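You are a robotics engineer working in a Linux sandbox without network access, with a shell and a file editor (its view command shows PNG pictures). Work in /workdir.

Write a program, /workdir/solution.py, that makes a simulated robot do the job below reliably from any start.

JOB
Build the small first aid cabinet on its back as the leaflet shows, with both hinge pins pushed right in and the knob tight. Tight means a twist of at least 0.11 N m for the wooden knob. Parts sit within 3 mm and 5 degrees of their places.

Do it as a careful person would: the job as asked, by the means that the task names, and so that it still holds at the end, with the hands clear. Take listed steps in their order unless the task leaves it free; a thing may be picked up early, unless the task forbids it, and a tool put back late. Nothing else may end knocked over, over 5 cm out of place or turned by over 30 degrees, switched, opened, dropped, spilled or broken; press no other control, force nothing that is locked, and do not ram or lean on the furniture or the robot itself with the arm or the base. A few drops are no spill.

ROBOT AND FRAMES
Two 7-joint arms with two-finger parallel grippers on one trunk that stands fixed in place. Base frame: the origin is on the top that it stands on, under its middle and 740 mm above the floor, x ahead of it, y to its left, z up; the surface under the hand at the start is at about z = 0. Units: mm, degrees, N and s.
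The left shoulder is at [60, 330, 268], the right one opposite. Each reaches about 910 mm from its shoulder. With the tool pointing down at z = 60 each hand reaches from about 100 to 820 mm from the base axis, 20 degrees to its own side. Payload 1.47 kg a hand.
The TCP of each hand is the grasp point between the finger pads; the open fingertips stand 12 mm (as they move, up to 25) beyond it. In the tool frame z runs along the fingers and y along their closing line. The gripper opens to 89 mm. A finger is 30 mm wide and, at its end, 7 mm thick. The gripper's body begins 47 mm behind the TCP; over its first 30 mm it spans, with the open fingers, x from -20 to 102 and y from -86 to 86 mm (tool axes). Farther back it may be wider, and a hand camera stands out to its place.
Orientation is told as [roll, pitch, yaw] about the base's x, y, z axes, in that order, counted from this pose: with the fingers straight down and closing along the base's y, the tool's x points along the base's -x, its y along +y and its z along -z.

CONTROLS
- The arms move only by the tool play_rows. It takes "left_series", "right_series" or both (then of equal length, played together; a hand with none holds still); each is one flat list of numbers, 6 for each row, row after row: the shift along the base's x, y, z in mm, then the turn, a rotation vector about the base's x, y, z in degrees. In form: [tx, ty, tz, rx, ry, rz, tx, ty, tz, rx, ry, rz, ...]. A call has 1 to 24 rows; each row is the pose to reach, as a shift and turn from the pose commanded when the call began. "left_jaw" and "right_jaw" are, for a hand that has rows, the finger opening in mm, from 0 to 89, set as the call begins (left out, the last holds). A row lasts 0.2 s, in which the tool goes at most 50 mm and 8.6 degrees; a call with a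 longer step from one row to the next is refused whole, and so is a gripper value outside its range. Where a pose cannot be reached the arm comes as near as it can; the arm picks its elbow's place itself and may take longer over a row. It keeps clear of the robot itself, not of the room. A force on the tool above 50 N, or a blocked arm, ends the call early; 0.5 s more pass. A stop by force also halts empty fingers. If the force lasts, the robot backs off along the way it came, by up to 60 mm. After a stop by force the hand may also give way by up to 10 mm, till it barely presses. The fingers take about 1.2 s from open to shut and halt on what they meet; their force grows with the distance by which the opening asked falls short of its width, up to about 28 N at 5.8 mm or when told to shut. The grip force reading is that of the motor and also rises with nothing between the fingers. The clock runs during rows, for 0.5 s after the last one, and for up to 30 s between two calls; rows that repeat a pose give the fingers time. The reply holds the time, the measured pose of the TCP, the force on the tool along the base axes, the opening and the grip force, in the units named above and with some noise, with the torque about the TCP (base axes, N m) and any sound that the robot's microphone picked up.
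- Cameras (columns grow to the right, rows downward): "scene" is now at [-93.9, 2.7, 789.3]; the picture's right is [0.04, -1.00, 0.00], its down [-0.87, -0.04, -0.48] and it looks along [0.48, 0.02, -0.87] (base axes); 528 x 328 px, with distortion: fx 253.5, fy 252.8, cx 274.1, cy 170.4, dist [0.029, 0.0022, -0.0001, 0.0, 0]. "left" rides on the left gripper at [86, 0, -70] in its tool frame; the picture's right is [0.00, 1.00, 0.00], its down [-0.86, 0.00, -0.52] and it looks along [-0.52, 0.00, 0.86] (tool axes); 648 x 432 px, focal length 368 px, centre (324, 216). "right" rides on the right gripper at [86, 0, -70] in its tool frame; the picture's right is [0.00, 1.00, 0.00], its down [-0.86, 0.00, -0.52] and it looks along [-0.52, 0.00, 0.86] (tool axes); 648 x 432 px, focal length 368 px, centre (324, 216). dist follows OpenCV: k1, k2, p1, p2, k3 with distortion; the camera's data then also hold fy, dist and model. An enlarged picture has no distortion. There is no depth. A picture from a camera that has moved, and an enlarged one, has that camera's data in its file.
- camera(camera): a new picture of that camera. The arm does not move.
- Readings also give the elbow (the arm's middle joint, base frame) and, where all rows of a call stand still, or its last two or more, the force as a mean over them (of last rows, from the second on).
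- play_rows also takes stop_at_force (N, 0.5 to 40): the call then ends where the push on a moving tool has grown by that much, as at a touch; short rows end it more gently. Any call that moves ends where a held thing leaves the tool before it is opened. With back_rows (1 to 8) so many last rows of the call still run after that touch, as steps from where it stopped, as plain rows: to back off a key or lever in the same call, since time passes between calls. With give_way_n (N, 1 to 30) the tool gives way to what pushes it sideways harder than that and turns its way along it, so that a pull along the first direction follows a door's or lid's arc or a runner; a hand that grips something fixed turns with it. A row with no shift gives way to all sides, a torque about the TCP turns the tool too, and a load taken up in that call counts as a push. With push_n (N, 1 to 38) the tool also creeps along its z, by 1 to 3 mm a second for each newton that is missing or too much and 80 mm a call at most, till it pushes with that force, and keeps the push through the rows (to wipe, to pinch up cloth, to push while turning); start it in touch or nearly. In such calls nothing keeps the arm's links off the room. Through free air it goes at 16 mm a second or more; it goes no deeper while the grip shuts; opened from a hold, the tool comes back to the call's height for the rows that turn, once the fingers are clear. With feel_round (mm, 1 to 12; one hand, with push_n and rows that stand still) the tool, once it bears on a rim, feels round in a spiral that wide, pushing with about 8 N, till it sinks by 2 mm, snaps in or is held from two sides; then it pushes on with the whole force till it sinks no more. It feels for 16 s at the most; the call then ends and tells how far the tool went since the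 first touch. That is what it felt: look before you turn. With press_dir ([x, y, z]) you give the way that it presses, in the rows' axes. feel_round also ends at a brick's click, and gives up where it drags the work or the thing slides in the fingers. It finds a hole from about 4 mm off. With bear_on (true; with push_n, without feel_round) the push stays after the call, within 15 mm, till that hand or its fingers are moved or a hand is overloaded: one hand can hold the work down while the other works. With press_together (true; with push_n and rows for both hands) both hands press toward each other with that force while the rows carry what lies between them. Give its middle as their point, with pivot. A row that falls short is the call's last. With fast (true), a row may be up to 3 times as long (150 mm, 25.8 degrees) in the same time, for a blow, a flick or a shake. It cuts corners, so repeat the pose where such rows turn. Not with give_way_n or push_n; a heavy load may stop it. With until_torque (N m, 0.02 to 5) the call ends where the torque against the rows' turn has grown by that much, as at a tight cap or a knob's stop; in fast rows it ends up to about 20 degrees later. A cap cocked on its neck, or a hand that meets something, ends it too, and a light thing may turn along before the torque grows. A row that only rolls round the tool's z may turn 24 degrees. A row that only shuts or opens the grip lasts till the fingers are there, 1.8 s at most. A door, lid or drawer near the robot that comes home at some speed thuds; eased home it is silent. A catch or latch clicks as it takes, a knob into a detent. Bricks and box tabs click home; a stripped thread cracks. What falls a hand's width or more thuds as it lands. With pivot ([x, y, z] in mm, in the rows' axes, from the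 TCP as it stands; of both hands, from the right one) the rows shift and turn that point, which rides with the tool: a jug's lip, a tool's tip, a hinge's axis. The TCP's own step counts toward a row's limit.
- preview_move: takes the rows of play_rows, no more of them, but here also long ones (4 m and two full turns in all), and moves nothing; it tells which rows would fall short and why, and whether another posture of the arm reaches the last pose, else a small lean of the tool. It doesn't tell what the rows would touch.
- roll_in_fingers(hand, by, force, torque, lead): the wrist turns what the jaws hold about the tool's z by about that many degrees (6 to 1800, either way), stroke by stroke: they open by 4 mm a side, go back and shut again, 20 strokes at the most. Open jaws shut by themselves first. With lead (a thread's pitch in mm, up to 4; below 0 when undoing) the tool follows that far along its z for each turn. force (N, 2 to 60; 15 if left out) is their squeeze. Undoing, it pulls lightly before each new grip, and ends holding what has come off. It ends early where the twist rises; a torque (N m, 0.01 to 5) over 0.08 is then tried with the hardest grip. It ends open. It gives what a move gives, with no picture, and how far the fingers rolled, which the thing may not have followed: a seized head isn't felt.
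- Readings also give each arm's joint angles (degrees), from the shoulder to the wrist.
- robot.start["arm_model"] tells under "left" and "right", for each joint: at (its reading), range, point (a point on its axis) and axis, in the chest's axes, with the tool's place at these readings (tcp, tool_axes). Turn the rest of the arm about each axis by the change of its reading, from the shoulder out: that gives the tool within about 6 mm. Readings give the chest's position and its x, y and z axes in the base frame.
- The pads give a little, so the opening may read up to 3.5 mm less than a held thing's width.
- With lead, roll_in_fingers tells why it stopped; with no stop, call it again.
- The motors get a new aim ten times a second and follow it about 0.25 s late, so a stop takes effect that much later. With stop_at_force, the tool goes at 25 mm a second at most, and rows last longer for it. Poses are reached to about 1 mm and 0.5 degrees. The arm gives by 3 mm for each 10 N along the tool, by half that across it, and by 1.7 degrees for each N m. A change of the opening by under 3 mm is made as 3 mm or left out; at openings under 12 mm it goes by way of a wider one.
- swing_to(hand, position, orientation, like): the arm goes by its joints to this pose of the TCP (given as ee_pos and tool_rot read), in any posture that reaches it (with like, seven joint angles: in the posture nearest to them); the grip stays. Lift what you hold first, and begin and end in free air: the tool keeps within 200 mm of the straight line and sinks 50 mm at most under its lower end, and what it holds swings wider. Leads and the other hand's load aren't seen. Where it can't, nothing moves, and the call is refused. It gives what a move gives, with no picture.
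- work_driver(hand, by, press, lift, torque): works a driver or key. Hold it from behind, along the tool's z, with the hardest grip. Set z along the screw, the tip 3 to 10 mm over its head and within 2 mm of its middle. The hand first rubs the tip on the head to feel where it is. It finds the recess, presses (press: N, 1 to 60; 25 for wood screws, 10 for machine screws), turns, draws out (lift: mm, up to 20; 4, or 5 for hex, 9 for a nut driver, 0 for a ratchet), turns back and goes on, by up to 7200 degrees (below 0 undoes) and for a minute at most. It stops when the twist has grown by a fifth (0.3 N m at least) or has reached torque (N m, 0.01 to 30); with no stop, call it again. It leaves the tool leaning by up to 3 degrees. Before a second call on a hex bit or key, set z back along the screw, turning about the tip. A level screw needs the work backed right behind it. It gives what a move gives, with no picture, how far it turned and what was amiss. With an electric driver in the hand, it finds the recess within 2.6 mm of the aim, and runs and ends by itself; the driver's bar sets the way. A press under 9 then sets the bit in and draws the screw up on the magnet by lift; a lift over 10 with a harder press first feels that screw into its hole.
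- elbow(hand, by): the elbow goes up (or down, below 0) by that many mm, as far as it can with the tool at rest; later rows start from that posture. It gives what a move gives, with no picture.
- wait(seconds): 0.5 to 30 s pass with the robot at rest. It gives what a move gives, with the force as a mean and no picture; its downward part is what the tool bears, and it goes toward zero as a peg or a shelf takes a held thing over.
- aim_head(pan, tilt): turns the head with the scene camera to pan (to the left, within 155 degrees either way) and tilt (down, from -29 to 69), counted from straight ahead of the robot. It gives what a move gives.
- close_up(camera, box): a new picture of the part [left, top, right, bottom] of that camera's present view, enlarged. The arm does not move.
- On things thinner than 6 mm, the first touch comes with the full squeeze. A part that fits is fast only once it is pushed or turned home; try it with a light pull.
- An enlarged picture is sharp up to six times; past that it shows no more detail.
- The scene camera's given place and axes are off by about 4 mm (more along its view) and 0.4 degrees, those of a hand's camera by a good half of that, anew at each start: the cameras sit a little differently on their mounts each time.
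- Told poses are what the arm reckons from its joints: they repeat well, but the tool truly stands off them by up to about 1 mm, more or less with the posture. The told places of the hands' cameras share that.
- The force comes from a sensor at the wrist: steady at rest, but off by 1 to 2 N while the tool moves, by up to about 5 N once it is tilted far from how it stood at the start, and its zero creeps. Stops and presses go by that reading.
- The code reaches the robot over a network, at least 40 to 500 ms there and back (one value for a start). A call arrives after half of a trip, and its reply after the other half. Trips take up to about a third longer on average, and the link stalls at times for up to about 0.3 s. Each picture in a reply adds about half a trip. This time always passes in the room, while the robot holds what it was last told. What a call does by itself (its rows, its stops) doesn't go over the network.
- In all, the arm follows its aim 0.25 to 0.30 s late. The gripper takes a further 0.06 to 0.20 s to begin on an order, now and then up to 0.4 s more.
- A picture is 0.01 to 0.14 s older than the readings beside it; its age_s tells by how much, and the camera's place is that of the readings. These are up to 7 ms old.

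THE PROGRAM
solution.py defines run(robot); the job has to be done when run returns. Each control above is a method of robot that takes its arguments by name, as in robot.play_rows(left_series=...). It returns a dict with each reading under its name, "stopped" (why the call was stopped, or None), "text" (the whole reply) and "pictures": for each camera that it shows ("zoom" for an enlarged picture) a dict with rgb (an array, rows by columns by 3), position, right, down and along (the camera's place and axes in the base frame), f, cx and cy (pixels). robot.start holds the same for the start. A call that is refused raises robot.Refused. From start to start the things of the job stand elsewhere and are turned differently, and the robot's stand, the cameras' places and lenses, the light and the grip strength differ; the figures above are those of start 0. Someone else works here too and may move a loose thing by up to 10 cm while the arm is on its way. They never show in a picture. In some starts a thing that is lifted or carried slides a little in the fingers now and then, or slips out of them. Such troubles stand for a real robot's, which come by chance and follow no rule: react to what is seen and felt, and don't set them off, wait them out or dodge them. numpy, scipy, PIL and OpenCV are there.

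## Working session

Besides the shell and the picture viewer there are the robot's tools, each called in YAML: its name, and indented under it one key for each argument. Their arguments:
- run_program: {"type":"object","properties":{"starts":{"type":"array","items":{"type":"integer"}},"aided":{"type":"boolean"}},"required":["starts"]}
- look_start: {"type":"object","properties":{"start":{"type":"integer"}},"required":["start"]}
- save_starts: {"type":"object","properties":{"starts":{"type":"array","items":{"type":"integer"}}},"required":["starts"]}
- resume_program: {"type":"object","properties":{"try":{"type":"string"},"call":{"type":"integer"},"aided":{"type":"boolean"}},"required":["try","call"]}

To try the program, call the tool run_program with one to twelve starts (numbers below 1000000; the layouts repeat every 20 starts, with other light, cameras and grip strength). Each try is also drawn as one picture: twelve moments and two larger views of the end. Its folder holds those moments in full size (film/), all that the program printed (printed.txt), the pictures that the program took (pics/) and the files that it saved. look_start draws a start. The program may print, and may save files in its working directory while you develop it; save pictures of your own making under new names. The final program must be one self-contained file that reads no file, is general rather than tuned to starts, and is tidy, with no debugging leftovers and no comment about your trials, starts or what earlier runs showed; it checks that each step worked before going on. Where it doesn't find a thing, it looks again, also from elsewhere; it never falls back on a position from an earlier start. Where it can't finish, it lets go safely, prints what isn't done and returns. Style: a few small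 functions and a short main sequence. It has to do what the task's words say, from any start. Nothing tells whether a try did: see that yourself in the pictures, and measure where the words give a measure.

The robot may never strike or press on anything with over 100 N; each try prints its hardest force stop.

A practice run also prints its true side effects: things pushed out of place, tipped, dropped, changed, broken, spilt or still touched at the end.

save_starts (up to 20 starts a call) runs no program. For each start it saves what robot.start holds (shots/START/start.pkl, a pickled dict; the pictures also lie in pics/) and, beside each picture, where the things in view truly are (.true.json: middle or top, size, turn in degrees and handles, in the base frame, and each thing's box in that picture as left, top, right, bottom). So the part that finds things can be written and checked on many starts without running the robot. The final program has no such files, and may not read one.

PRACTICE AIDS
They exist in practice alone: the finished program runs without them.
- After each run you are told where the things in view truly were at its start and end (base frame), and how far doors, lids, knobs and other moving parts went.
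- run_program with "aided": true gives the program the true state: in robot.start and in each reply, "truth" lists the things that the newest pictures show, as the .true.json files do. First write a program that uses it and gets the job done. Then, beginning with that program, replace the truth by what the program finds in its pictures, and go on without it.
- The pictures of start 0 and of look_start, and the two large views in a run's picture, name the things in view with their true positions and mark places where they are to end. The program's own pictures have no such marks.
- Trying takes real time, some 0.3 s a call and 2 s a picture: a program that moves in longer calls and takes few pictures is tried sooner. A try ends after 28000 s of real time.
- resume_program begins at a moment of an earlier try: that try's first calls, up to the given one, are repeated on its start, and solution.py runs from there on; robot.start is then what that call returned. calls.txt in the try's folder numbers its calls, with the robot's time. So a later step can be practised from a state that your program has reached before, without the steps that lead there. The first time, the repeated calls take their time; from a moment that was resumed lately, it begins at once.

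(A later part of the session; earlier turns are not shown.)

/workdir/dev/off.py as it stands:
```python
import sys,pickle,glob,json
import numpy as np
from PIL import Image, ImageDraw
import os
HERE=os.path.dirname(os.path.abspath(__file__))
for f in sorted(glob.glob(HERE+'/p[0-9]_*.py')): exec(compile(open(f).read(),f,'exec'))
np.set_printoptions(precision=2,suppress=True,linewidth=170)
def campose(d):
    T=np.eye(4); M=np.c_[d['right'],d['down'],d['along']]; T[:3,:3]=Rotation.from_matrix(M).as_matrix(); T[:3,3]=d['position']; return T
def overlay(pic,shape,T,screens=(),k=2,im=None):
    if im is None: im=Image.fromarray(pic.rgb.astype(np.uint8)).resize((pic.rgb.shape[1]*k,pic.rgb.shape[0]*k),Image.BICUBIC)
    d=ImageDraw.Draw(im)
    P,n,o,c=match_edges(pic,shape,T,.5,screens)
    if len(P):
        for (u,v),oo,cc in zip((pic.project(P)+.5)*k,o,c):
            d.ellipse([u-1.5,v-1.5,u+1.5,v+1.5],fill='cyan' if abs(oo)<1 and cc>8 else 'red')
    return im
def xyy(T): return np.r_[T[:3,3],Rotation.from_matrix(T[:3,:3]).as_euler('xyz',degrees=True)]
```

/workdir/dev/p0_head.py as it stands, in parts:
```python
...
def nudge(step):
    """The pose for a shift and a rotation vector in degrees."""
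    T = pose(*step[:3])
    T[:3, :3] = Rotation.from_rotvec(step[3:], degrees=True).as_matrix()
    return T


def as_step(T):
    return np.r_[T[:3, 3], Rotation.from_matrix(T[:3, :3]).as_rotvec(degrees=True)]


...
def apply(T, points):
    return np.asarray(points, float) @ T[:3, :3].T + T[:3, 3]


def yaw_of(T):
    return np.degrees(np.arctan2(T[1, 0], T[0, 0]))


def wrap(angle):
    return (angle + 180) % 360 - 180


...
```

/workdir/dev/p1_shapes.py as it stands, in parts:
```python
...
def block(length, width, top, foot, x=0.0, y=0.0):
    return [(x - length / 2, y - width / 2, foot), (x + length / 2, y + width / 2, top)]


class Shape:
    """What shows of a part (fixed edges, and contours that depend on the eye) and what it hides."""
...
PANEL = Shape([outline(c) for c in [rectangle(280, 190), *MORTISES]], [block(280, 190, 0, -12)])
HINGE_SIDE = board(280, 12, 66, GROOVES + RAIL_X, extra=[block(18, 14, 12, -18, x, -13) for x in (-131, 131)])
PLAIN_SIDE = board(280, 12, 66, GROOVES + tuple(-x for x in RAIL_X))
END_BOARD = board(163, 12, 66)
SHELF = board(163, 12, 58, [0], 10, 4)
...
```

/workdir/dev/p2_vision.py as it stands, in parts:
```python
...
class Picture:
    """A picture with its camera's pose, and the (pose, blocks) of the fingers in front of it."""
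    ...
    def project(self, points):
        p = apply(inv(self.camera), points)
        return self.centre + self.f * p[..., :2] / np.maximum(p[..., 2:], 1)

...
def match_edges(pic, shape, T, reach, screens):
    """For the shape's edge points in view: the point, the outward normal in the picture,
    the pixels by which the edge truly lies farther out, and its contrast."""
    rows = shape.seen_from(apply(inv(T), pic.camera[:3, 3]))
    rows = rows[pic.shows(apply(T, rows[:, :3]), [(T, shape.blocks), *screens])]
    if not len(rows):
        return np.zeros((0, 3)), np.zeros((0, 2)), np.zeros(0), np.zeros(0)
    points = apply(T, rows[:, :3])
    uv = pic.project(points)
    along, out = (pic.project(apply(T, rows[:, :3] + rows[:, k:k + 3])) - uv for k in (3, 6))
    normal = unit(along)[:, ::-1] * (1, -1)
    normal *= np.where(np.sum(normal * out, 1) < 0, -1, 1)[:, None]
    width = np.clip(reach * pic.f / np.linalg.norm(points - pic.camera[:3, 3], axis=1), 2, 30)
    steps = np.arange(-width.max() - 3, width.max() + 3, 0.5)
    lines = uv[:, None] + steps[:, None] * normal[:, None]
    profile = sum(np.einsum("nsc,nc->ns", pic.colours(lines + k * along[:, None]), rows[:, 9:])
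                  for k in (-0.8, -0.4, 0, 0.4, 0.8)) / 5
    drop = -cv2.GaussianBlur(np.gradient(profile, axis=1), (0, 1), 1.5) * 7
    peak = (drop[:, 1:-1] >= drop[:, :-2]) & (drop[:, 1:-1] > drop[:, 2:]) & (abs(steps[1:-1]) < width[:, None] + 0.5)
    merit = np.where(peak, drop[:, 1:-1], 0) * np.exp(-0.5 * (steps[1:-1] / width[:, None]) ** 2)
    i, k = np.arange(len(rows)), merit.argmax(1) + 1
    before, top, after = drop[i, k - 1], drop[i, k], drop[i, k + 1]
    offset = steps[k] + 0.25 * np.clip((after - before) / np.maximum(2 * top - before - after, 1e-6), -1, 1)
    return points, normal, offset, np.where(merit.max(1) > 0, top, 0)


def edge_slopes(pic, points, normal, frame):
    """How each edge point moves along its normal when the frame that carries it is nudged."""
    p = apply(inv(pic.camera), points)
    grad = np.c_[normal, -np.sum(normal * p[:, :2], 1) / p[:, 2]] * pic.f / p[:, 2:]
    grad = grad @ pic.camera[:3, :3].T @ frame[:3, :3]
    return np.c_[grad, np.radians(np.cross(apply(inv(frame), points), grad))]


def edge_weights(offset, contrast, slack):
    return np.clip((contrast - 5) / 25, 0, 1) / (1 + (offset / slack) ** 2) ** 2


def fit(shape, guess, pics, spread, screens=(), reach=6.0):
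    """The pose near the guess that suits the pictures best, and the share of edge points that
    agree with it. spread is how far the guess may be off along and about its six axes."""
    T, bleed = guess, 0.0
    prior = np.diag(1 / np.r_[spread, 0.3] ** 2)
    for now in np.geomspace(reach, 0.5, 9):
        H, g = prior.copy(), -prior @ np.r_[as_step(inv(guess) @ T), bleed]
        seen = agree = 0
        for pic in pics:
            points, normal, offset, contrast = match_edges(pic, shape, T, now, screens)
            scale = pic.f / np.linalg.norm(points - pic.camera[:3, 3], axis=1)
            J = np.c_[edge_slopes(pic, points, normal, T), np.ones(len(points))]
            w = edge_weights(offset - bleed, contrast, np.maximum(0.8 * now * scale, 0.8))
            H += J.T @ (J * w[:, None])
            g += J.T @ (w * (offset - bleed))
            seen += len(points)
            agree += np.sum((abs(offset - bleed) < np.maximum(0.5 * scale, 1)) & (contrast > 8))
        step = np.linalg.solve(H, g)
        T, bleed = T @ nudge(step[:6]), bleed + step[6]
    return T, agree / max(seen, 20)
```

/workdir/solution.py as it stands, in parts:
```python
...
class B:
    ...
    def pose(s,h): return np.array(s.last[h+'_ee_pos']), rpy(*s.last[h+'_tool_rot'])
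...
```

View /workdir/pics/a.png

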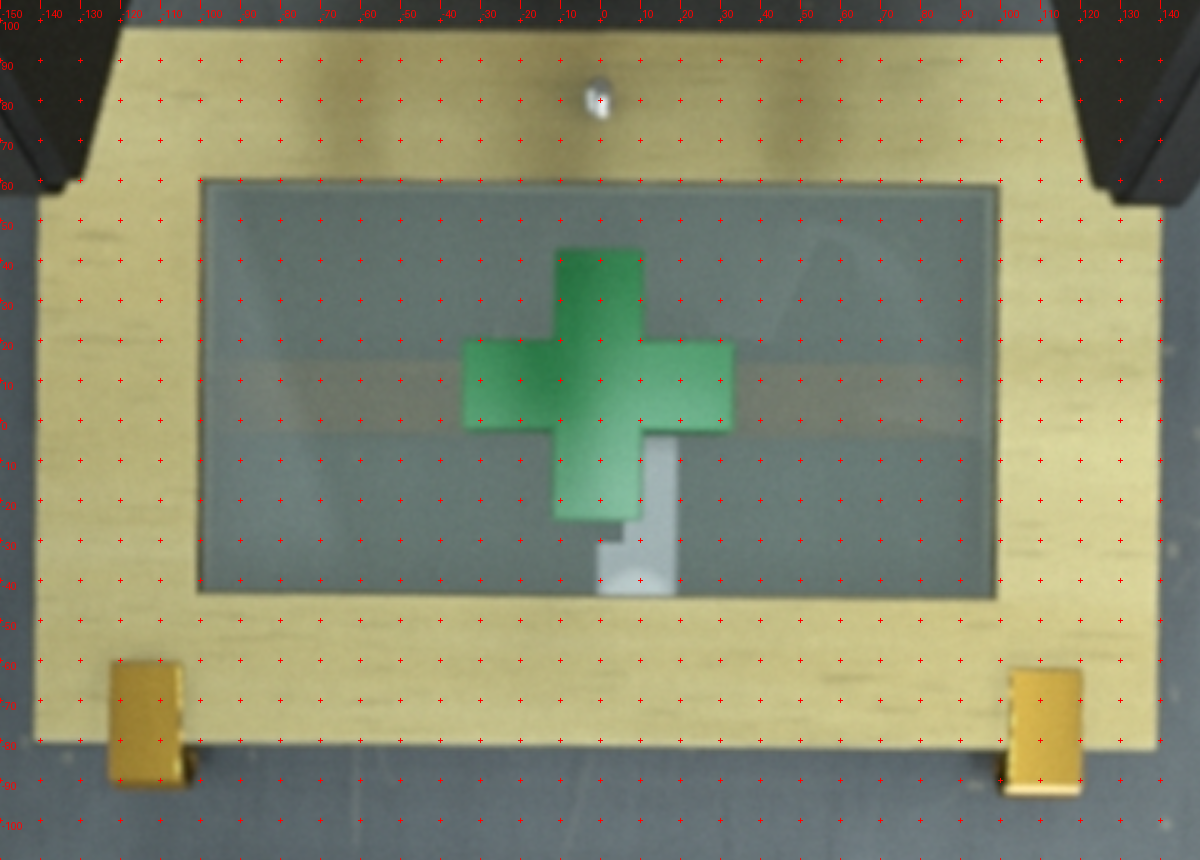

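View /workdir/pics/b.png

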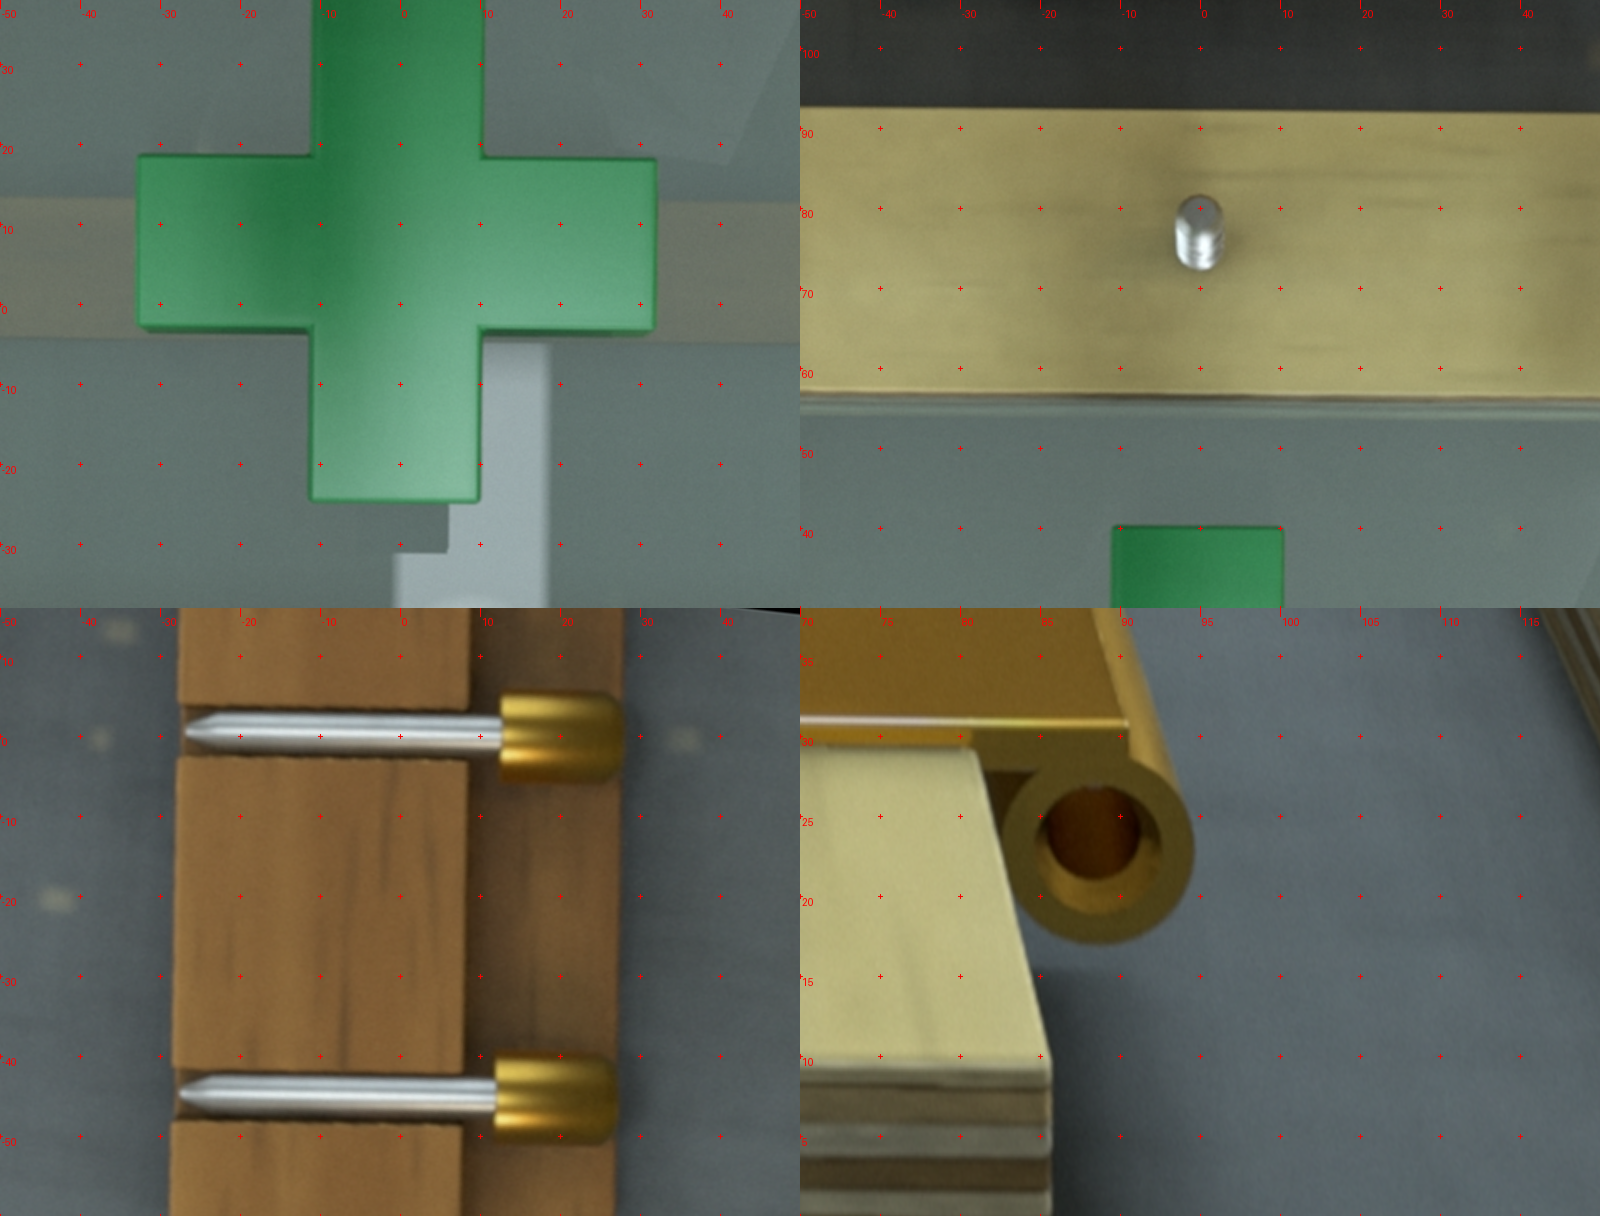

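```bash
cd /workdir/dev; python3 - <<'E'
s=open('p2_vision.py').read()
a=s.index("    lines = uv[:, None] + steps"); b=s.index("def edge_slopes")
s=s[:a]+'''    lines = uv[:, None] + steps[:, None] * normal[:, None]
    colours = sum(pic.colours(lines + k * along[:, None]) for k in (-0.8, -0.4, 0, 0.4, 0.8)) / 5
    drop, light_drop = (-cv2.GaussianBlur(np.gradient(np.einsum("nsc,nc->ns", c, rows[:, 9:]), axis=1), (0, 1), 1.2)
                        for c in (7 * colours, colours ** 2.4))
    peak = (drop[:, 1:-1] >= drop[:, :-2]) & (drop[:, 1:-1] > drop[:, 2:]) & (abs(steps[1:-1]) < width[:, None] + 0.5)
    merit = np.where(peak, drop[:, 1:-1], 0) * np.exp(-0.5 * (steps[1:-1] / width[:, None]) ** 2)
    i, k = np.arange(len(rows)), merit.argmax(1) + 1
    contrast = np.where(merit.max(1) > 0, drop[i, k], 0)
    # A blurred edge is centred where the light, not the pixel value, falls fastest.
    k = np.clip(k, 3, len(steps) - 4)
    k += np.argmax([light_drop[i, k + j] for j in range(-2, 3)], axis=0) - 2
    before, top, after = (light_drop[i, k + j] for j in (-1, 0, 1))
    offset = steps[k] + 0.25 * np.clip((after - before) / np.maximum(2 * top - before - after, 1e-6), -1, 1)
    return points, normal, offset, contrast


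'''+s[b:]
s=s.replace("width.max() - 3, width.max() + 3","width.max() - 4, width.max() + 4")
s=s.replace("np.r_[spread, 0.3]","np.r_[spread, 0.1]")
s+='''
def fit_mount(shape, guess, pics):
    """The error in the camera's pose that makes its pictures of one level shape agree, and that shape's pose."""
    T, error, told = guess, np.eye(4), [pic.camera for pic in pics]
    prior = np.diag(1 / np.array([20, 20, 0.5, 0.1, 0.1, 5, 3, 3, 3, 0.3, 0.3, 0.3]) ** 2)
    for reach in np.geomspace(8, 1, 10):
        H, g = prior.copy(), -prior @ np.r_[as_step(inv(guess) @ T), as_step(error)]
        for pic in pics:
            points, normal, offset, contrast = match_edges(pic, shape, T, reach, [])
            J = np.c_[edge_slopes(pic, points, normal, T), -edge_slopes(pic, points, normal, pic.camera)]
            w = 0.1 * edge_weights(offset, contrast, reach)
            H += J.T @ (J * w[:, None])
            g += J.T @ (w * offset)
        step = np.linalg.solve(H, g)
        T, error = T @ nudge(step[:6]), error @ nudge(step[6:])
        for pic, camera in zip(pics, told):
            pic.camera = camera @ error
    return error, T

'''
open('p2_vision.py','w').write(s)
E
cat > p3_hands.py <<'E'

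# ---------------------------------------------------------------- hands

def camera_pose(data):
    T = pose(*data["position"])
    T[:3, :3] = Rotation.from_matrix(np.c_[data["right"], data["down"], data["along"]]).as_matrix()
    return T


def finger_reach(opening):
    """How far the fingertips stand beyond the grasp point."""
    return np.interp(opening, [12, 30, 45, 60, 70, 89], [25.2, 25, 23.8, 21, 18.5, 12])


class Hand:
    """One arm. Its pose has z up along the fingers, y along their closing line, and the camera towards -x."""

    def __init__(self, robot, name):
        self.robot, self.name, self.side = robot, name, 1 if name == "left" else -1
        self.reading = robot.start
        self.aim = self.now()
        self.mount = inv(self.aim) @ camera_pose(robot.start["pictures"][name])

    def read(self, key):
        return np.array(self.reading[f"{self.name}_{key}"])

    def now(self):
        return pose(*self.read("ee_pos"), *self.read("tool_rot")[::-1])

    def unwound(self, T):
        """The yaw of a pose, counted the way that the wrist gets there."""
        return wrap(yaw_of(T) - 150 * self.side) + 150 * self.side

    def play(self, poses, jaw=None, **options):
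        """Goes through the poses, a row each; tells whether that was stopped."""
        start = self.aim
        steps = np.round([np.r_[T[:3, 3] - start[:3, 3], as_step(T @ inv(start))[3:]] for T in poses], 1)
        options[f"{self.name}_series"] = steps.ravel().tolist()
        if jaw is not None:
            options[f"{self.name}_jaw"] = float(jaw)
        self.reading = self.robot.play_rows(**options)
        self.aim = pose(*start[:3, 3] + steps[-1, :3])
        self.aim[:3, :3] = (nudge(steps[-1]) @ start)[:3, :3]
        self.catch_up()
        return bool(self.reading["stopped"])

    def catch_up(self):
        """Keeps the reckoned aim of the arm as close to its reading as the arm follows."""
        now = self.now()
        lag = as_step(inv(now) @ self.aim)
        slack = np.array([1, 1, 1, 0.4, 0.4, 0.4])
        self.aim = now @ nudge(np.where(abs(lag) > 2 * slack, 0, np.clip(lag, -slack, slack)))

    def move(self, goal, stride=40.0, settle=1, **options):
        """A straight move that turns the wrist the way it can; tells whether it was stopped."""
        start = self.aim
        yaws = self.unwound(start), self.unwound(goal)
        lean, shift = pose(yaw=-yaws[0]) @ start, goal[:3, 3] - start[:3, 3]
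        tilt = as_step(pose(yaw=-yaws[1]) @ goal @ inv(lean))[3:]
        count = int(max(np.linalg.norm(shift) / stride, np.hypot(yaws[1] - yaws[0], np.linalg.norm(tilt)) / 7)) + 1
        path = []
        for share in np.arange(1, count + 1) / count:
            T = pose(yaw=yaws[0] + share * (yaws[1] - yaws[0])) @ nudge(np.r_[0, 0, 0, share * tilt]) @ lean
            T[:3, 3] = start[:3, 3] + share * shift
            path.append(T)
        path += [goal] * settle
        return any(self.play(path[i:i + 22], **options) for i in range(0, len(path), 22))

    def grip(self, opening):
        self.play([self.aim], jaw=opening)
        return float(self.read("grip_width"))

    def look(self, box=None):
        if box is None:
            data = self.robot.camera(camera=self.name)["pictures"][self.name]
        else:
            data = self.robot.close_up(camera=self.name, box=box)["pictures"]["zoom"]
        half = self.read("grip_width") / 2
        fingers = [block(34, 18, 47, -finger_reach(2 * half) - 2, 0, s * (half + 8)) for s in (-1, 1)]
        links = [block(36, 60, 47, 12, 0, s * (half + 29)) for s in (-1, 1)]
        return Picture(data, self.now() @ self.mount, [(self.now(), np.array(fingers + links))])

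    def viewpoint(self, target, distance, yaw, tilt=0.0):
        """The pose from which the camera looks at a point, tilt degrees forward of straight down."""
        T = pose(yaw=yaw, pitch=31 - tilt)
        T[:3, 3] = target - apply(T @ self.mount, (0, 0, distance))
        return T

E
cat > devtools.py <<'E'

# ---- dev only
import pickle as _pk
np.set_printoptions(precision=2,suppress=True,linewidth=170)
PICS=[]
_look=Hand.look
def _lk(self,*a,**k):
    p=_look(self,*a,**k)
    PICS.append(dict(rgb=p.rgb.astype(np.uint8),f=p.f,cx=p.centre[0]+.5,cy=p.centre[1]+.5,camera=p.camera.copy(),screens=p.screens,hand=self.name,tool=self.now(),t=self.reading['t']))
    p.n=len(PICS)-1
    return p
Hand.look=_lk
def dump(**k): _pk.dump(dict(pics=PICS,**k),open('dump.pkl','wb'))
def xyy(T): return np.r_[T[:3,3],Rotation.from_matrix(T[:3,:3]).as_euler('xyz',degrees=True)]
def truth(robot,name):
    out={}
    for t in robot.start['truth']['things'] if isinstance(robot.start['truth'],dict) else robot.start['truth']:
        if t['name']==name: out[tuple(t['centre'])]=pose(t['centre'][0],t['centre'][1],t['foot_top_z'][1],t['yaw'])
    return sorted(out.values(),key=lambda T:T[1,3])
def st(h,tag=''): print(tag,h.reading['t'],xyy(h.now()),'F',h.read('contact_force'),'M',h.read('ft_torque'),h.read('grip_width'),h.read('finger_force'),(h.reading['stopped'] or '')[:60],[l for l in h.reading['text'].split('\n') if 'sound' in l or 'hear' in l or 'reach' in l])
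E
cat > mk.sh <<'E'
#!/bin/bash
# mk.sh [extra files]: builds solution.py
cd /workdir/dev; cat p[0-9]_*.py "$@" > ../solution.py; python3 -m py_compile ../solution.py && rm -rf ../__pycache__
E
chmod +x mk.sh
cat > t1.py <<'E'
def calibrate(hand, panel):
    pics=[]
    for yaw,tilt,x,y,d in [(45,5,-60,0,340),(45,25,70,30,300),(130,15,0,60,280),(180,25,-70,0,300),(180,10,70,-20,330),(260,20,0,-50,300)]:
        hand.move(hand.viewpoint(apply(panel,(x*hand.side,y,0)),d,yaw*hand.side,tilt),settle=2)
        pics.append(hand.look())
        print(hand.read('joint angles'))
    error,panel=fit_mount(PANEL,panel,pics)
    hand.mount=hand.mount@error
    print('cal',hand.name,as_step(error),xyy(panel),xyy(hand.mount))
    for p in pics:
        T,s=fit(PANEL,panel,[p],[9,9,9,3,3,3],reach=2); print('   ',as_step(inv(panel)@T),s)
    return panel
def run(robot):
    L,R=Hand(robot,'left'),Hand(robot,'right')
    panel=truth(robot,'cabinet back panel')[0]
    L.move(pose(330,420,300,60))
    calibrate(R,panel)
    R.move(pose(330,-420,300,-90))
    panel=calibrate(L,panel)
    side=truth(robot,'hinge side')[0]@pose(0,7,-12)
    L.move(side@pose(0,0,120),jaw=28,settle=2)
    side,s=fit(HINGE_SIDE,side,[L.look()],[4,4,.3,.2,.1,2]); print(xyy(side),s)
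    L.move(side@pose(0,0,40),settle=2)
    side,s=fit(HINGE_SIDE,side,[L.look()],[2,2,.3,.2,.1,1],reach=2); print(xyy(side),s)
    L.move(side@pose(0,0,2),stop_at_force=8); st(L,'down')
    L.grip(0); st(L,'shut')
    L.play([L.aim]*2); st(L,'shut')
    rel=inv(L.now())@side; print('rel',xyy(rel))
    def inhand():
        T,s=fit(HINGE_SIDE,L.now()@rel,[L.look()],[2,1,2,.3,2,1],reach=2); print('inhand',xyy(inv(L.now())@T),s)
    inhand()
    L.move(pose(z=110)@L.aim,stride=15); st(L,'up'); inhand()
    L.move(pose(380,100,200,180),settle=2); st(L,'carry'); inhand()
    R.move(R.viewpoint(np.array([380,100,180]),300,-270,75),settle=2); st(R); R.look(); R.look([224,216,424,350]);R.look([324,216,524,350])
    R.move(R.viewpoint(np.array([380,100,200]),220,-270,80),settle=2); st(R); R.look()
    L.move(pose(380,130,200,270),settle=2); R.look(); inhand()
    R.move(pose(330,-420,300,-90))
    L.move(panel@pose(0,-83,66+2+30),settle=2); inhand()
    dump()
E
./mk.sh devtools.py t1.py
```

```text
(no output)
```

run_program:
  starts: [0]
  aided: true

```text
start 0: the program ran to its end; ended at 81 s after 53 calls; force stops 0; side effects: cab hinge side is still touched; picture: runs/010_start0/film.png
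truly, at the start (base frame, mm): cabinet back panel middle [387.0, 39.0, 6.0], turned -91.0 degrees; hinge side middle [363.0, 278.0, 47.0], turned -169.0 degrees; plain side middle [372.0, 228.0, 41.0], turned -169.0 degrees; end board middle [331.0, 444.0, 46.0], turned -79.0 degrees; grooved shelf middle [348.0, 358.0, 42.0], turned -79.0 degrees; end board middle [339.0, 401.0, 46.0], turned -79.0 degrees; grooved shelf middle [356.0, 314.0, 42.0], turned -79.0 degrees; divider middle [341.0, -396.0, 30.0], turned 6.0 degrees; guard rail middle [178.0, 117.0, 6.0], turned -2.0 degrees; guard rail middle [135.0, -24.0, 6.0], turned -3.0 degrees; guard rail middle [265.0, 73.0, 6.0], turned -1.0 degrees; glazed cabinet door middle [360.0, -238.0, 30.0], turned 180.0 degrees; hinge pin middle [202.0, -409.0, 13.0], turned -84.0 degrees; hinge pin middle [247.0, -405.0, 13.0], turned -84.0 degrees; wooden knob middle [587.0, -291.0, 15.0], turned -122.0 degrees; board stand middle [352.0, 336.0, 15.0], turned -79.0 degrees
truly, at the end (base frame, mm): cabinet back panel middle [387.0, 39.0, 6.0], turned -91.0 degrees; hinge side middle [298.0, 42.0, 75.0], turned -91.0 degrees; plain side middle [370.0, 227.0, 41.0], turned -170.0 degrees; end board middle [331.0, 444.0, 46.0], turned -79.0 degrees; grooved shelf middle [348.0, 358.0, 42.0], turned -79.0 degrees; end board middle [339.0, 401.0, 46.0], turned -79.0 degrees; grooved shelf middle [356.0, 314.0, 42.0], turned -79.0 degrees; divider middle [341.0, -396.0, 30.0], turned 6.0 degrees; guard rail middle [178.0, 117.0, 6.0], turned -2.0 degrees; guard rail middle [135.0, -24.0, 6.0], turned -3.0 degrees; guard rail middle [265.0, 73.0, 6.0], turned -1.0 degrees; glazed cabinet door middle [360.0, -238.0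, 30.0], turned 180.0 degrees; hinge pin middle [202.0, -409.0, 13.0], turned -84.0 degrees; hinge pin middle [247.0, -405.0, 13.0], turned -84.0 degrees; wooden knob middle [587.0, -291.0, 15.0], turned -122.0 degrees; pin block middle [287.0, -401.0, 8.0], turned -84.0 degrees
 94.4   3.9  64.3 -82.6]
[ 46.6   6.4  -3.7 120.8   4.3  37.1 -10.4]
[ 46.4   0.   -6.6 122.1  -4.6  53.3  42.3]
[ 56.6   5.3   4.5 112.6 -23.4  53.9  73.4]
[ 53.4   1.1   0.6 118.   -8.5  68.6 137.6]
cal right [-0.9  -0.61 -1.52  0.15  0.03  0.14] [387.48  38.61  11.93  -0.02  -0.   -91.58] [-86.81  -1.85  70.98 148.91  -0.07  89.84]
    [-0.12 -0.07 -0.16  0.01 -0.11  0.  ] 1.0
    [-0.02  0.14 -0.07  0.09 -0.02  0.02] 1.0
    [ 0.07 -0.26 -0.03 -0.17  0.02  0.03] 1.0
    [-0.28  0.15 -0.36 -0.02 -0.   -0.03] 1.0
    [ 0.23  0.02 -0.03  0.07  0.11  0.04] 1.0
    [ 0.04 -0.12 -0.03  0.12 -0.03 -0.08] 1.0
[  63.9   -8.2  -41.6  121.5   19.1   75.5 -118.7]
[ 78.1   9.8 -31.1 110.8  12.6  61.  -93.7]
[ 71.1  -2.8 -34.6 131.1   3.8  35.8 -16.3]
[ 66.3  -9.7 -33.4 131.  -11.   52.5  39.3]
[ 71.1  -7.5 -14.6 127.  -25.   51.3  70.8]
[ 66.  -10.7 -17.9 130.2 -12.8  67.7 134.3]
cal left [ 0.8   0.03 -2.1   0.12  0.04 -0.12] [387.59  38.63  11.87   0.     0.01 -91.47] [-86.04   1.1   72.15 148.94   0.02  90.01]
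    [-0.11 -0.04 -0.16  0.13  0.01  0.05] 1.0
    [ 0.16 -0.05 -0.03  0.12 -0.1  -0.04] 1.0
    [-0.07 -0.05 -0.05 -0.02 -0.02  0.01] 1.0
    [-0.23 -0.03 -0.1  -0.01  0.08 -0.05] 1.0
    [ 0.17  0.07  0.21  0.04 -0.11  0.03] 1.0
    [ 0.07 -0.08  0.18  0.12 -0.02 -0.03] 1.0
[ 364.6   271.34   78.93   -0.      0.01 -169.35] 0.9823529411764705
[ 364.07  270.96   78.79    0.     -0.01 -169.43] 1.0
down 51.5 [ 363.7  271.7   81.1    0.     0.  -169.3] F [0.2 0.1 0.3] M [-0.01  0.03  0.  ] 28.4 0.0  []
shut 52.9 [ 363.7  271.6   81.1    0.     0.  -169.3] F [-0.1 -0.5  0.3] M [-0.01 -0.04  0.  ] 11.9 27.8  []
shut 53.9 [ 363.7  271.6   81.1    0.     0.  -169.3] F [ 0.  -0.5  0. ] M [ 0.   -0.03  0.  ] 11.9 27.8  []
rel [-0.24  0.7  -2.31  0.   -0.01 -0.13]
inhand [ 0.46 -0.07 -3.07  0.01 -0.64 -0.01] 0.9852941176470589
up 56.5 [ 363.6  270.7  190.8   -0.1    0.  -169.2] F [ 0.  -0.1 -1.3] M [0.02 0.01 0.  ] 11.9 27.5  []
inhand [ 0.38 -0.04 -3.    0.   -0.59  0.02] 0.9852941176470589
carry 58.7 [379.5  99.7 200.1   0.3   0.2 180. ] F [-0.2  0.  -1.4] M [ 0.01 -0.01  0.01] 11.9 27.6  []
inhand [ 0.98 -0.08 -3.51 -0.   -1.07  0.02] 0.9552238805970149
 66.0 [377.9 -77.9 266.8  -0.3 -44.   90.3] F [ 1.2 -2.4 -0.2] M [0.27 0.12 0.11] 88.8 0.0  []
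 67.9 [377.9  -6.2 256.5   0.1 -48.7  90.2] F [ 1.5 -2.5  0. ] M [0.24 0.14 0.16] 88.8 0.0  []
inhand [ 0.72 -0.   -3.41 -0.   -1.02  0.04] 0.7611940298507462
inhand [ 1.39  0.05 -3.48 -0.    0.9   0.09] 0.971830985915493
```

```bash
cd /workdir/dev; cat >> off.py <<'E'
def load(run):
    r=glob.glob(f'{HERE}/../runs/{run:03d}_*')[0]; D=pickle.load(open(r+'/dump.pkl','rb'))
    out=[]
    for d in D['pics']:
        p=Picture(d,d['camera'],d['screens']); p.tool=d['tool']; p.hand=d['hand']; p.t=d['t']; out.append(p)
    return out,D
def mont(ims,n,out='a'):
    ims=[Image.fromarray(i.rgb.astype(np.uint8)) if isinstance(i,Picture) else i for i in ims]
    w=max(i.width for i in ims); h=max(i.height for i in ims)
    M=Image.new('RGB',(w*n,h*((len(ims)+n-1)//n)))
    for k,i in enumerate(ims): M.paste(i,(w*(k%n),h*(k//n)))
    M.save(f'{HERE}/../pics/{out}.png')
E
python3 -c "
from off import *
P,D=load(10); print(len(P))
mont([P[i] for i in (14,15,16,17,20,21)],2,'a')
mont([P[i] for i in (18,19,22,23)],2,'b')
"
```

```text
24
```

View /workdir/pics/a.png

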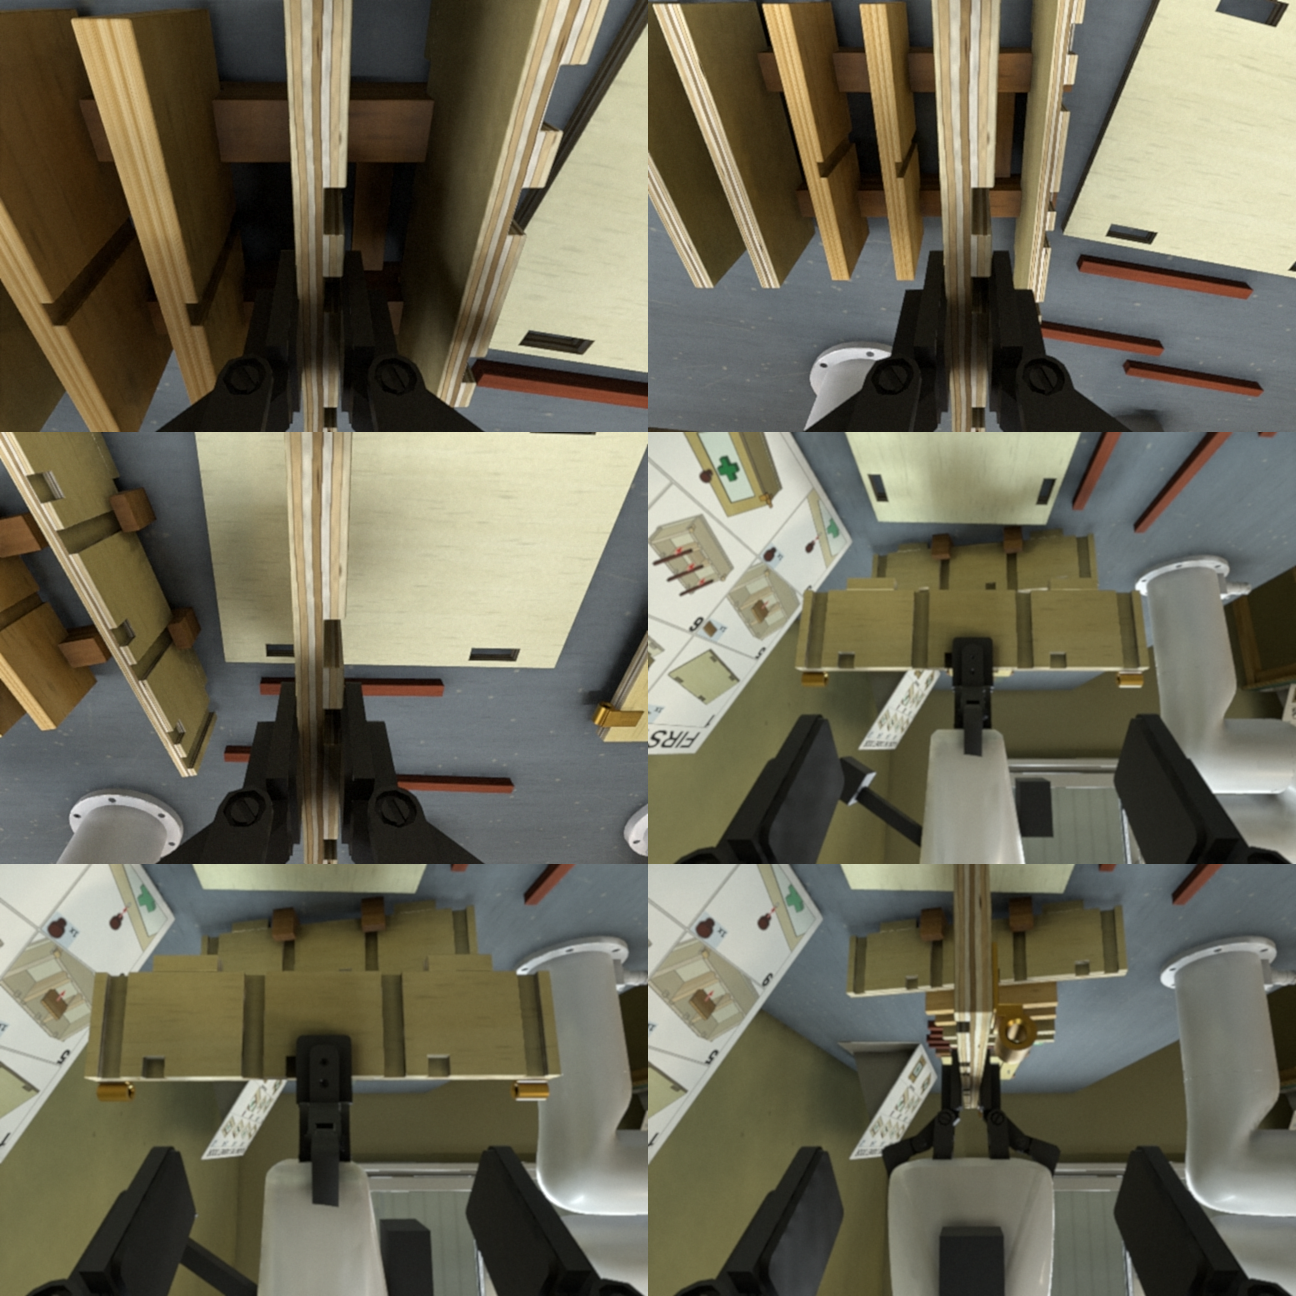

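View /workdir/pics/b.png

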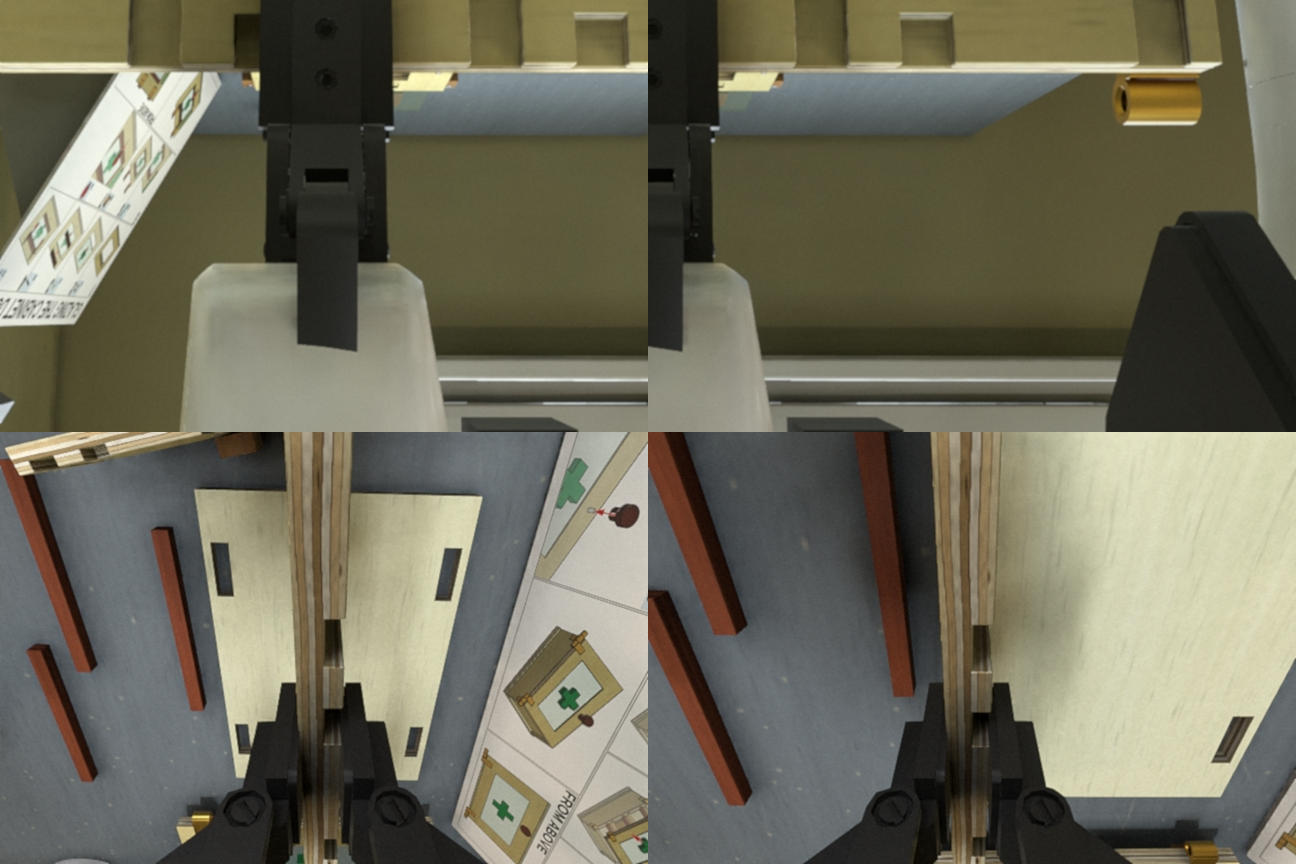

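```bash
cd /workdir/dev; cat > c3.py <<'E'
from off import *
from scipy.optimize import minimize
import time
P,D=load(10)
rel=pose(-0.24,0,-2.31)
xs=np.arange(-72,-20,0.25); ys=np.arange(-5.4,5.5,0.25)
grid=np.stack(np.broadcast_arrays(xs[:,None],ys[None],0.),-1)
def tex(pic,T):
    g=np.log(pic.colours(pic.project(apply(T,grid))).sum(-1)+30)
    g=cv2.GaussianBlur(g,(0,0),1)-cv2.GaussianBlur(g,(0,0),8)
    return g/np.linalg.norm(g)
ref=tex(P[14],P[14].tool@rel)
ims=[]
for i in (14,15,16,22,23):
    t=time.time()
    f=lambda p: -np.sum(ref*tex(P[i],P[i].tool@rel@pose(p[0],0,p[1],pitch=p[2])))
    r=minimize(f,[0,0,0],method='Nelder-Mead',options=dict(initial_simplex=np.vstack([np.zeros(3),np.eye(3)]),xatol=.01,fatol=1e-5))
    print(i,r.x,r.fun,f([0,0,0]),time.time()-t)
    g=tex(P[i],P[i].tool@rel@pose(r.x[0],0,r.x[1],pitch=r.x[2]))
    ims.append(Image.fromarray(np.clip(128+g*5000,0,255).astype(np.uint8)).convert('RGB').resize((176,832)))
mont(ims,5)
E
python3 c3.py
```

```text
14 [0. 0. 0.] -1.000000238418579 -1.0000002 0.05584859848022461
15 [-0.03  0.14 -0.22] -0.9733978509902954 -0.9728975 0.06811904907226562
16 [ 1.5  -0.61 -2.97] -0.9189488291740417 -0.911004 0.07969927787780762
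22 [ 2.48 -1.09 -5.22] -0.8838679790496826 -0.8570409 0.07571172714233398
23 [ 1.45 -0.31  0.05] -0.890963077545166 -0.65288436 0.0604708194732666
```

```bash
cd /workdir/dev; cat >> p1_shapes.py <<'E'

def joined(parts):
    """One shape from (shape, pose) pairs that stand square to each other."""
    edges, blocks = [], []
    for shape, T in parts:
        rows = shape.edges
        edges.append(np.c_[apply(T, rows[:, :3]), rows[:, 3:6] @ T[:3, :3].T, rows[:, 6:9] @ T[:3, :3].T, rows[:, 9:]])
        blocks.extend(np.sort(apply(T, shape.blocks), axis=1))
    return Shape(edges, blocks)

E
cat > t2.py <<'E'
def calibrate(hand, panel):
    pics=[]
    for yaw,tilt,x,y,d in [(45,5,-60,0,340),(45,25,70,30,300),(130,15,0,60,280),(180,25,-70,0,300),(180,10,70,-20,330),(260,20,0,-50,300)]:
        hand.move(hand.viewpoint(apply(panel,(x*hand.side,y,0)),d,yaw*hand.side,tilt),settle=2)
        pics.append(hand.look())
    error,panel=fit_mount(PANEL,panel,pics)
    hand.mount=hand.mount@error
    print('cal',hand.name,as_step(error),xyy(panel),xyy(hand.mount))
    return panel
def travel(h,goal,z=200):
    up=h.aim.copy(); up[2,3]=max(z,up[2,3]); h.move(up,settle=0)
    over=goal.copy(); over[2,3]=max(z,over[2,3]); h.move(over,settle=0)
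    h.move(goal,settle=2)
def level(T): return pose(*T[:3,3],yaw_of(T))
def run(robot):
    L,R=Hand(robot,'left'),Hand(robot,'right')
    panel=truth(robot,'cabinet back panel')[0]
    R.move(pose(330,-420,300,-90))
    panel=calibrate(L,panel)
    hs=truth(robot,'hinge side')[0]@pose(0,7,-12); ps=truth(robot,'plain side')[0]
    ends=[T@pose(yaw=-90) for T in truth(robot,'end board')]; sh=[T@pose(yaw=-90) for T in truth(robot,'grooved shelf')]
    jobs=[(HINGE_SIDE,hs,pose(0,-83,66),11,0),(PLAIN_SIDE,ps,pose(0,83,66,180),11,0),(END_BOARD,ends[0],pose(126,0,66,-90),66,0),(END_BOARD,ends[1],pose(-126,0,66,-90),66,0),(SHELF,sh[0],pose(-42,0,58,-90),66,0),(SHELF,sh[1],pose(42,0,58,90),66,180)]
    built=[(PANEL,np.eye(4))]; rng=np.random.default_rng(0)
    for shape,T,place,depth,turn in jobs:
        g=pose(0,0,2,turn)
        travel(L,T@g@pose(0,0,50)); L.grip(26)
        T,s=fit(shape,T,[L.look()],[3,3,.3,.2,.1,1.5],reach=4); print('PART',xyy(T),s)
        L.move(level(T)@g,stop_at_force=8)
        L.grip(0); st(L,'shut')
        rel=inv(L.now())@T; print('rel',xyy(rel)); r=xyy(rel); rel=pose(r[0],0,r[2],round(r[5]/180)*180,r[4])
        L.look()
        L.move(pose(z=40)@L.aim,stride=10)
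        travel(L,panel@place@pose(z=depth+30)@inv(rel))
        pic=L.look(); held=[(L.now()@rel,shape.blocks)]
        panel,s=fit(joined(built),panel,[pic],[3,3,.2,.05,.05,1],held,reach=3); print('cab',pic.n,xyy(panel),s)
        target=panel@place
        if depth>20:
            pts=[]
            for shp,pl in built[1:3]:
                S,s=fit(shp,panel@pl,[pic],[.4,.4,.1,.05,.02,.2],held+[(panel,joined(built).blocks)],reach=1); print('   side',as_step(inv(panel@pl)@S),s)
        goal=level(target)@inv(rel)
        for k in range(14):
            off=pose(*(rng.normal(0,.5,2) if k>3 else (0,0)))
            L.move(pose(z=depth+3)@goal@off,settle=1)
            e0=as_step(inv(target)@L.now()@rel)
            stop=L.move(pose(z=depth-4)@goal@off,stride=1.5,stop_at_force=3)
            e=as_step(inv(target)@L.now()@rel)
            print('   peck',e0[:2],e-[0,0,depth,0,0,0],'STOP' if stop else 'in  ',L.read('contact_force'),L.read('ft_torque'))
            if k>9 and not stop: break
        else:
            L.move(pose(z=depth+1)@goal); L.play([L.aim]*2,push_n=8,feel_round=3); print(L.reading['text'][-400:]); print(as_step(inv(target)@L.now()@rel))
        stop=L.move(pose(z=-2)@goal,stride=5,stop_at_force=10); st(L,'seat'); print(as_step(inv(target)@L.now()@rel))
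        L.grip(26); L.move(pose(z=60)@L.aim,settle=2)
        built.append((shape,place))
        pic=L.look(); panel,s=fit(joined(built),panel,[pic],[3,3,.2,.05,.05,1],reach=3); print('cab after',pic.n,xyy(panel),s)
        S,s=fit(shape,panel@place,[pic],[1,1,.3,.05,.1,.5],[(panel,joined(built).blocks)],reach=1.5); print('   placed',as_step(inv(panel@place)@S),s)
    travel(L,L.viewpoint(panel[:3,3],330,180)); L.look()
    dump(panel=panel)
E
./mk.sh devtools.py t2.py
```

```text
(no output)
```

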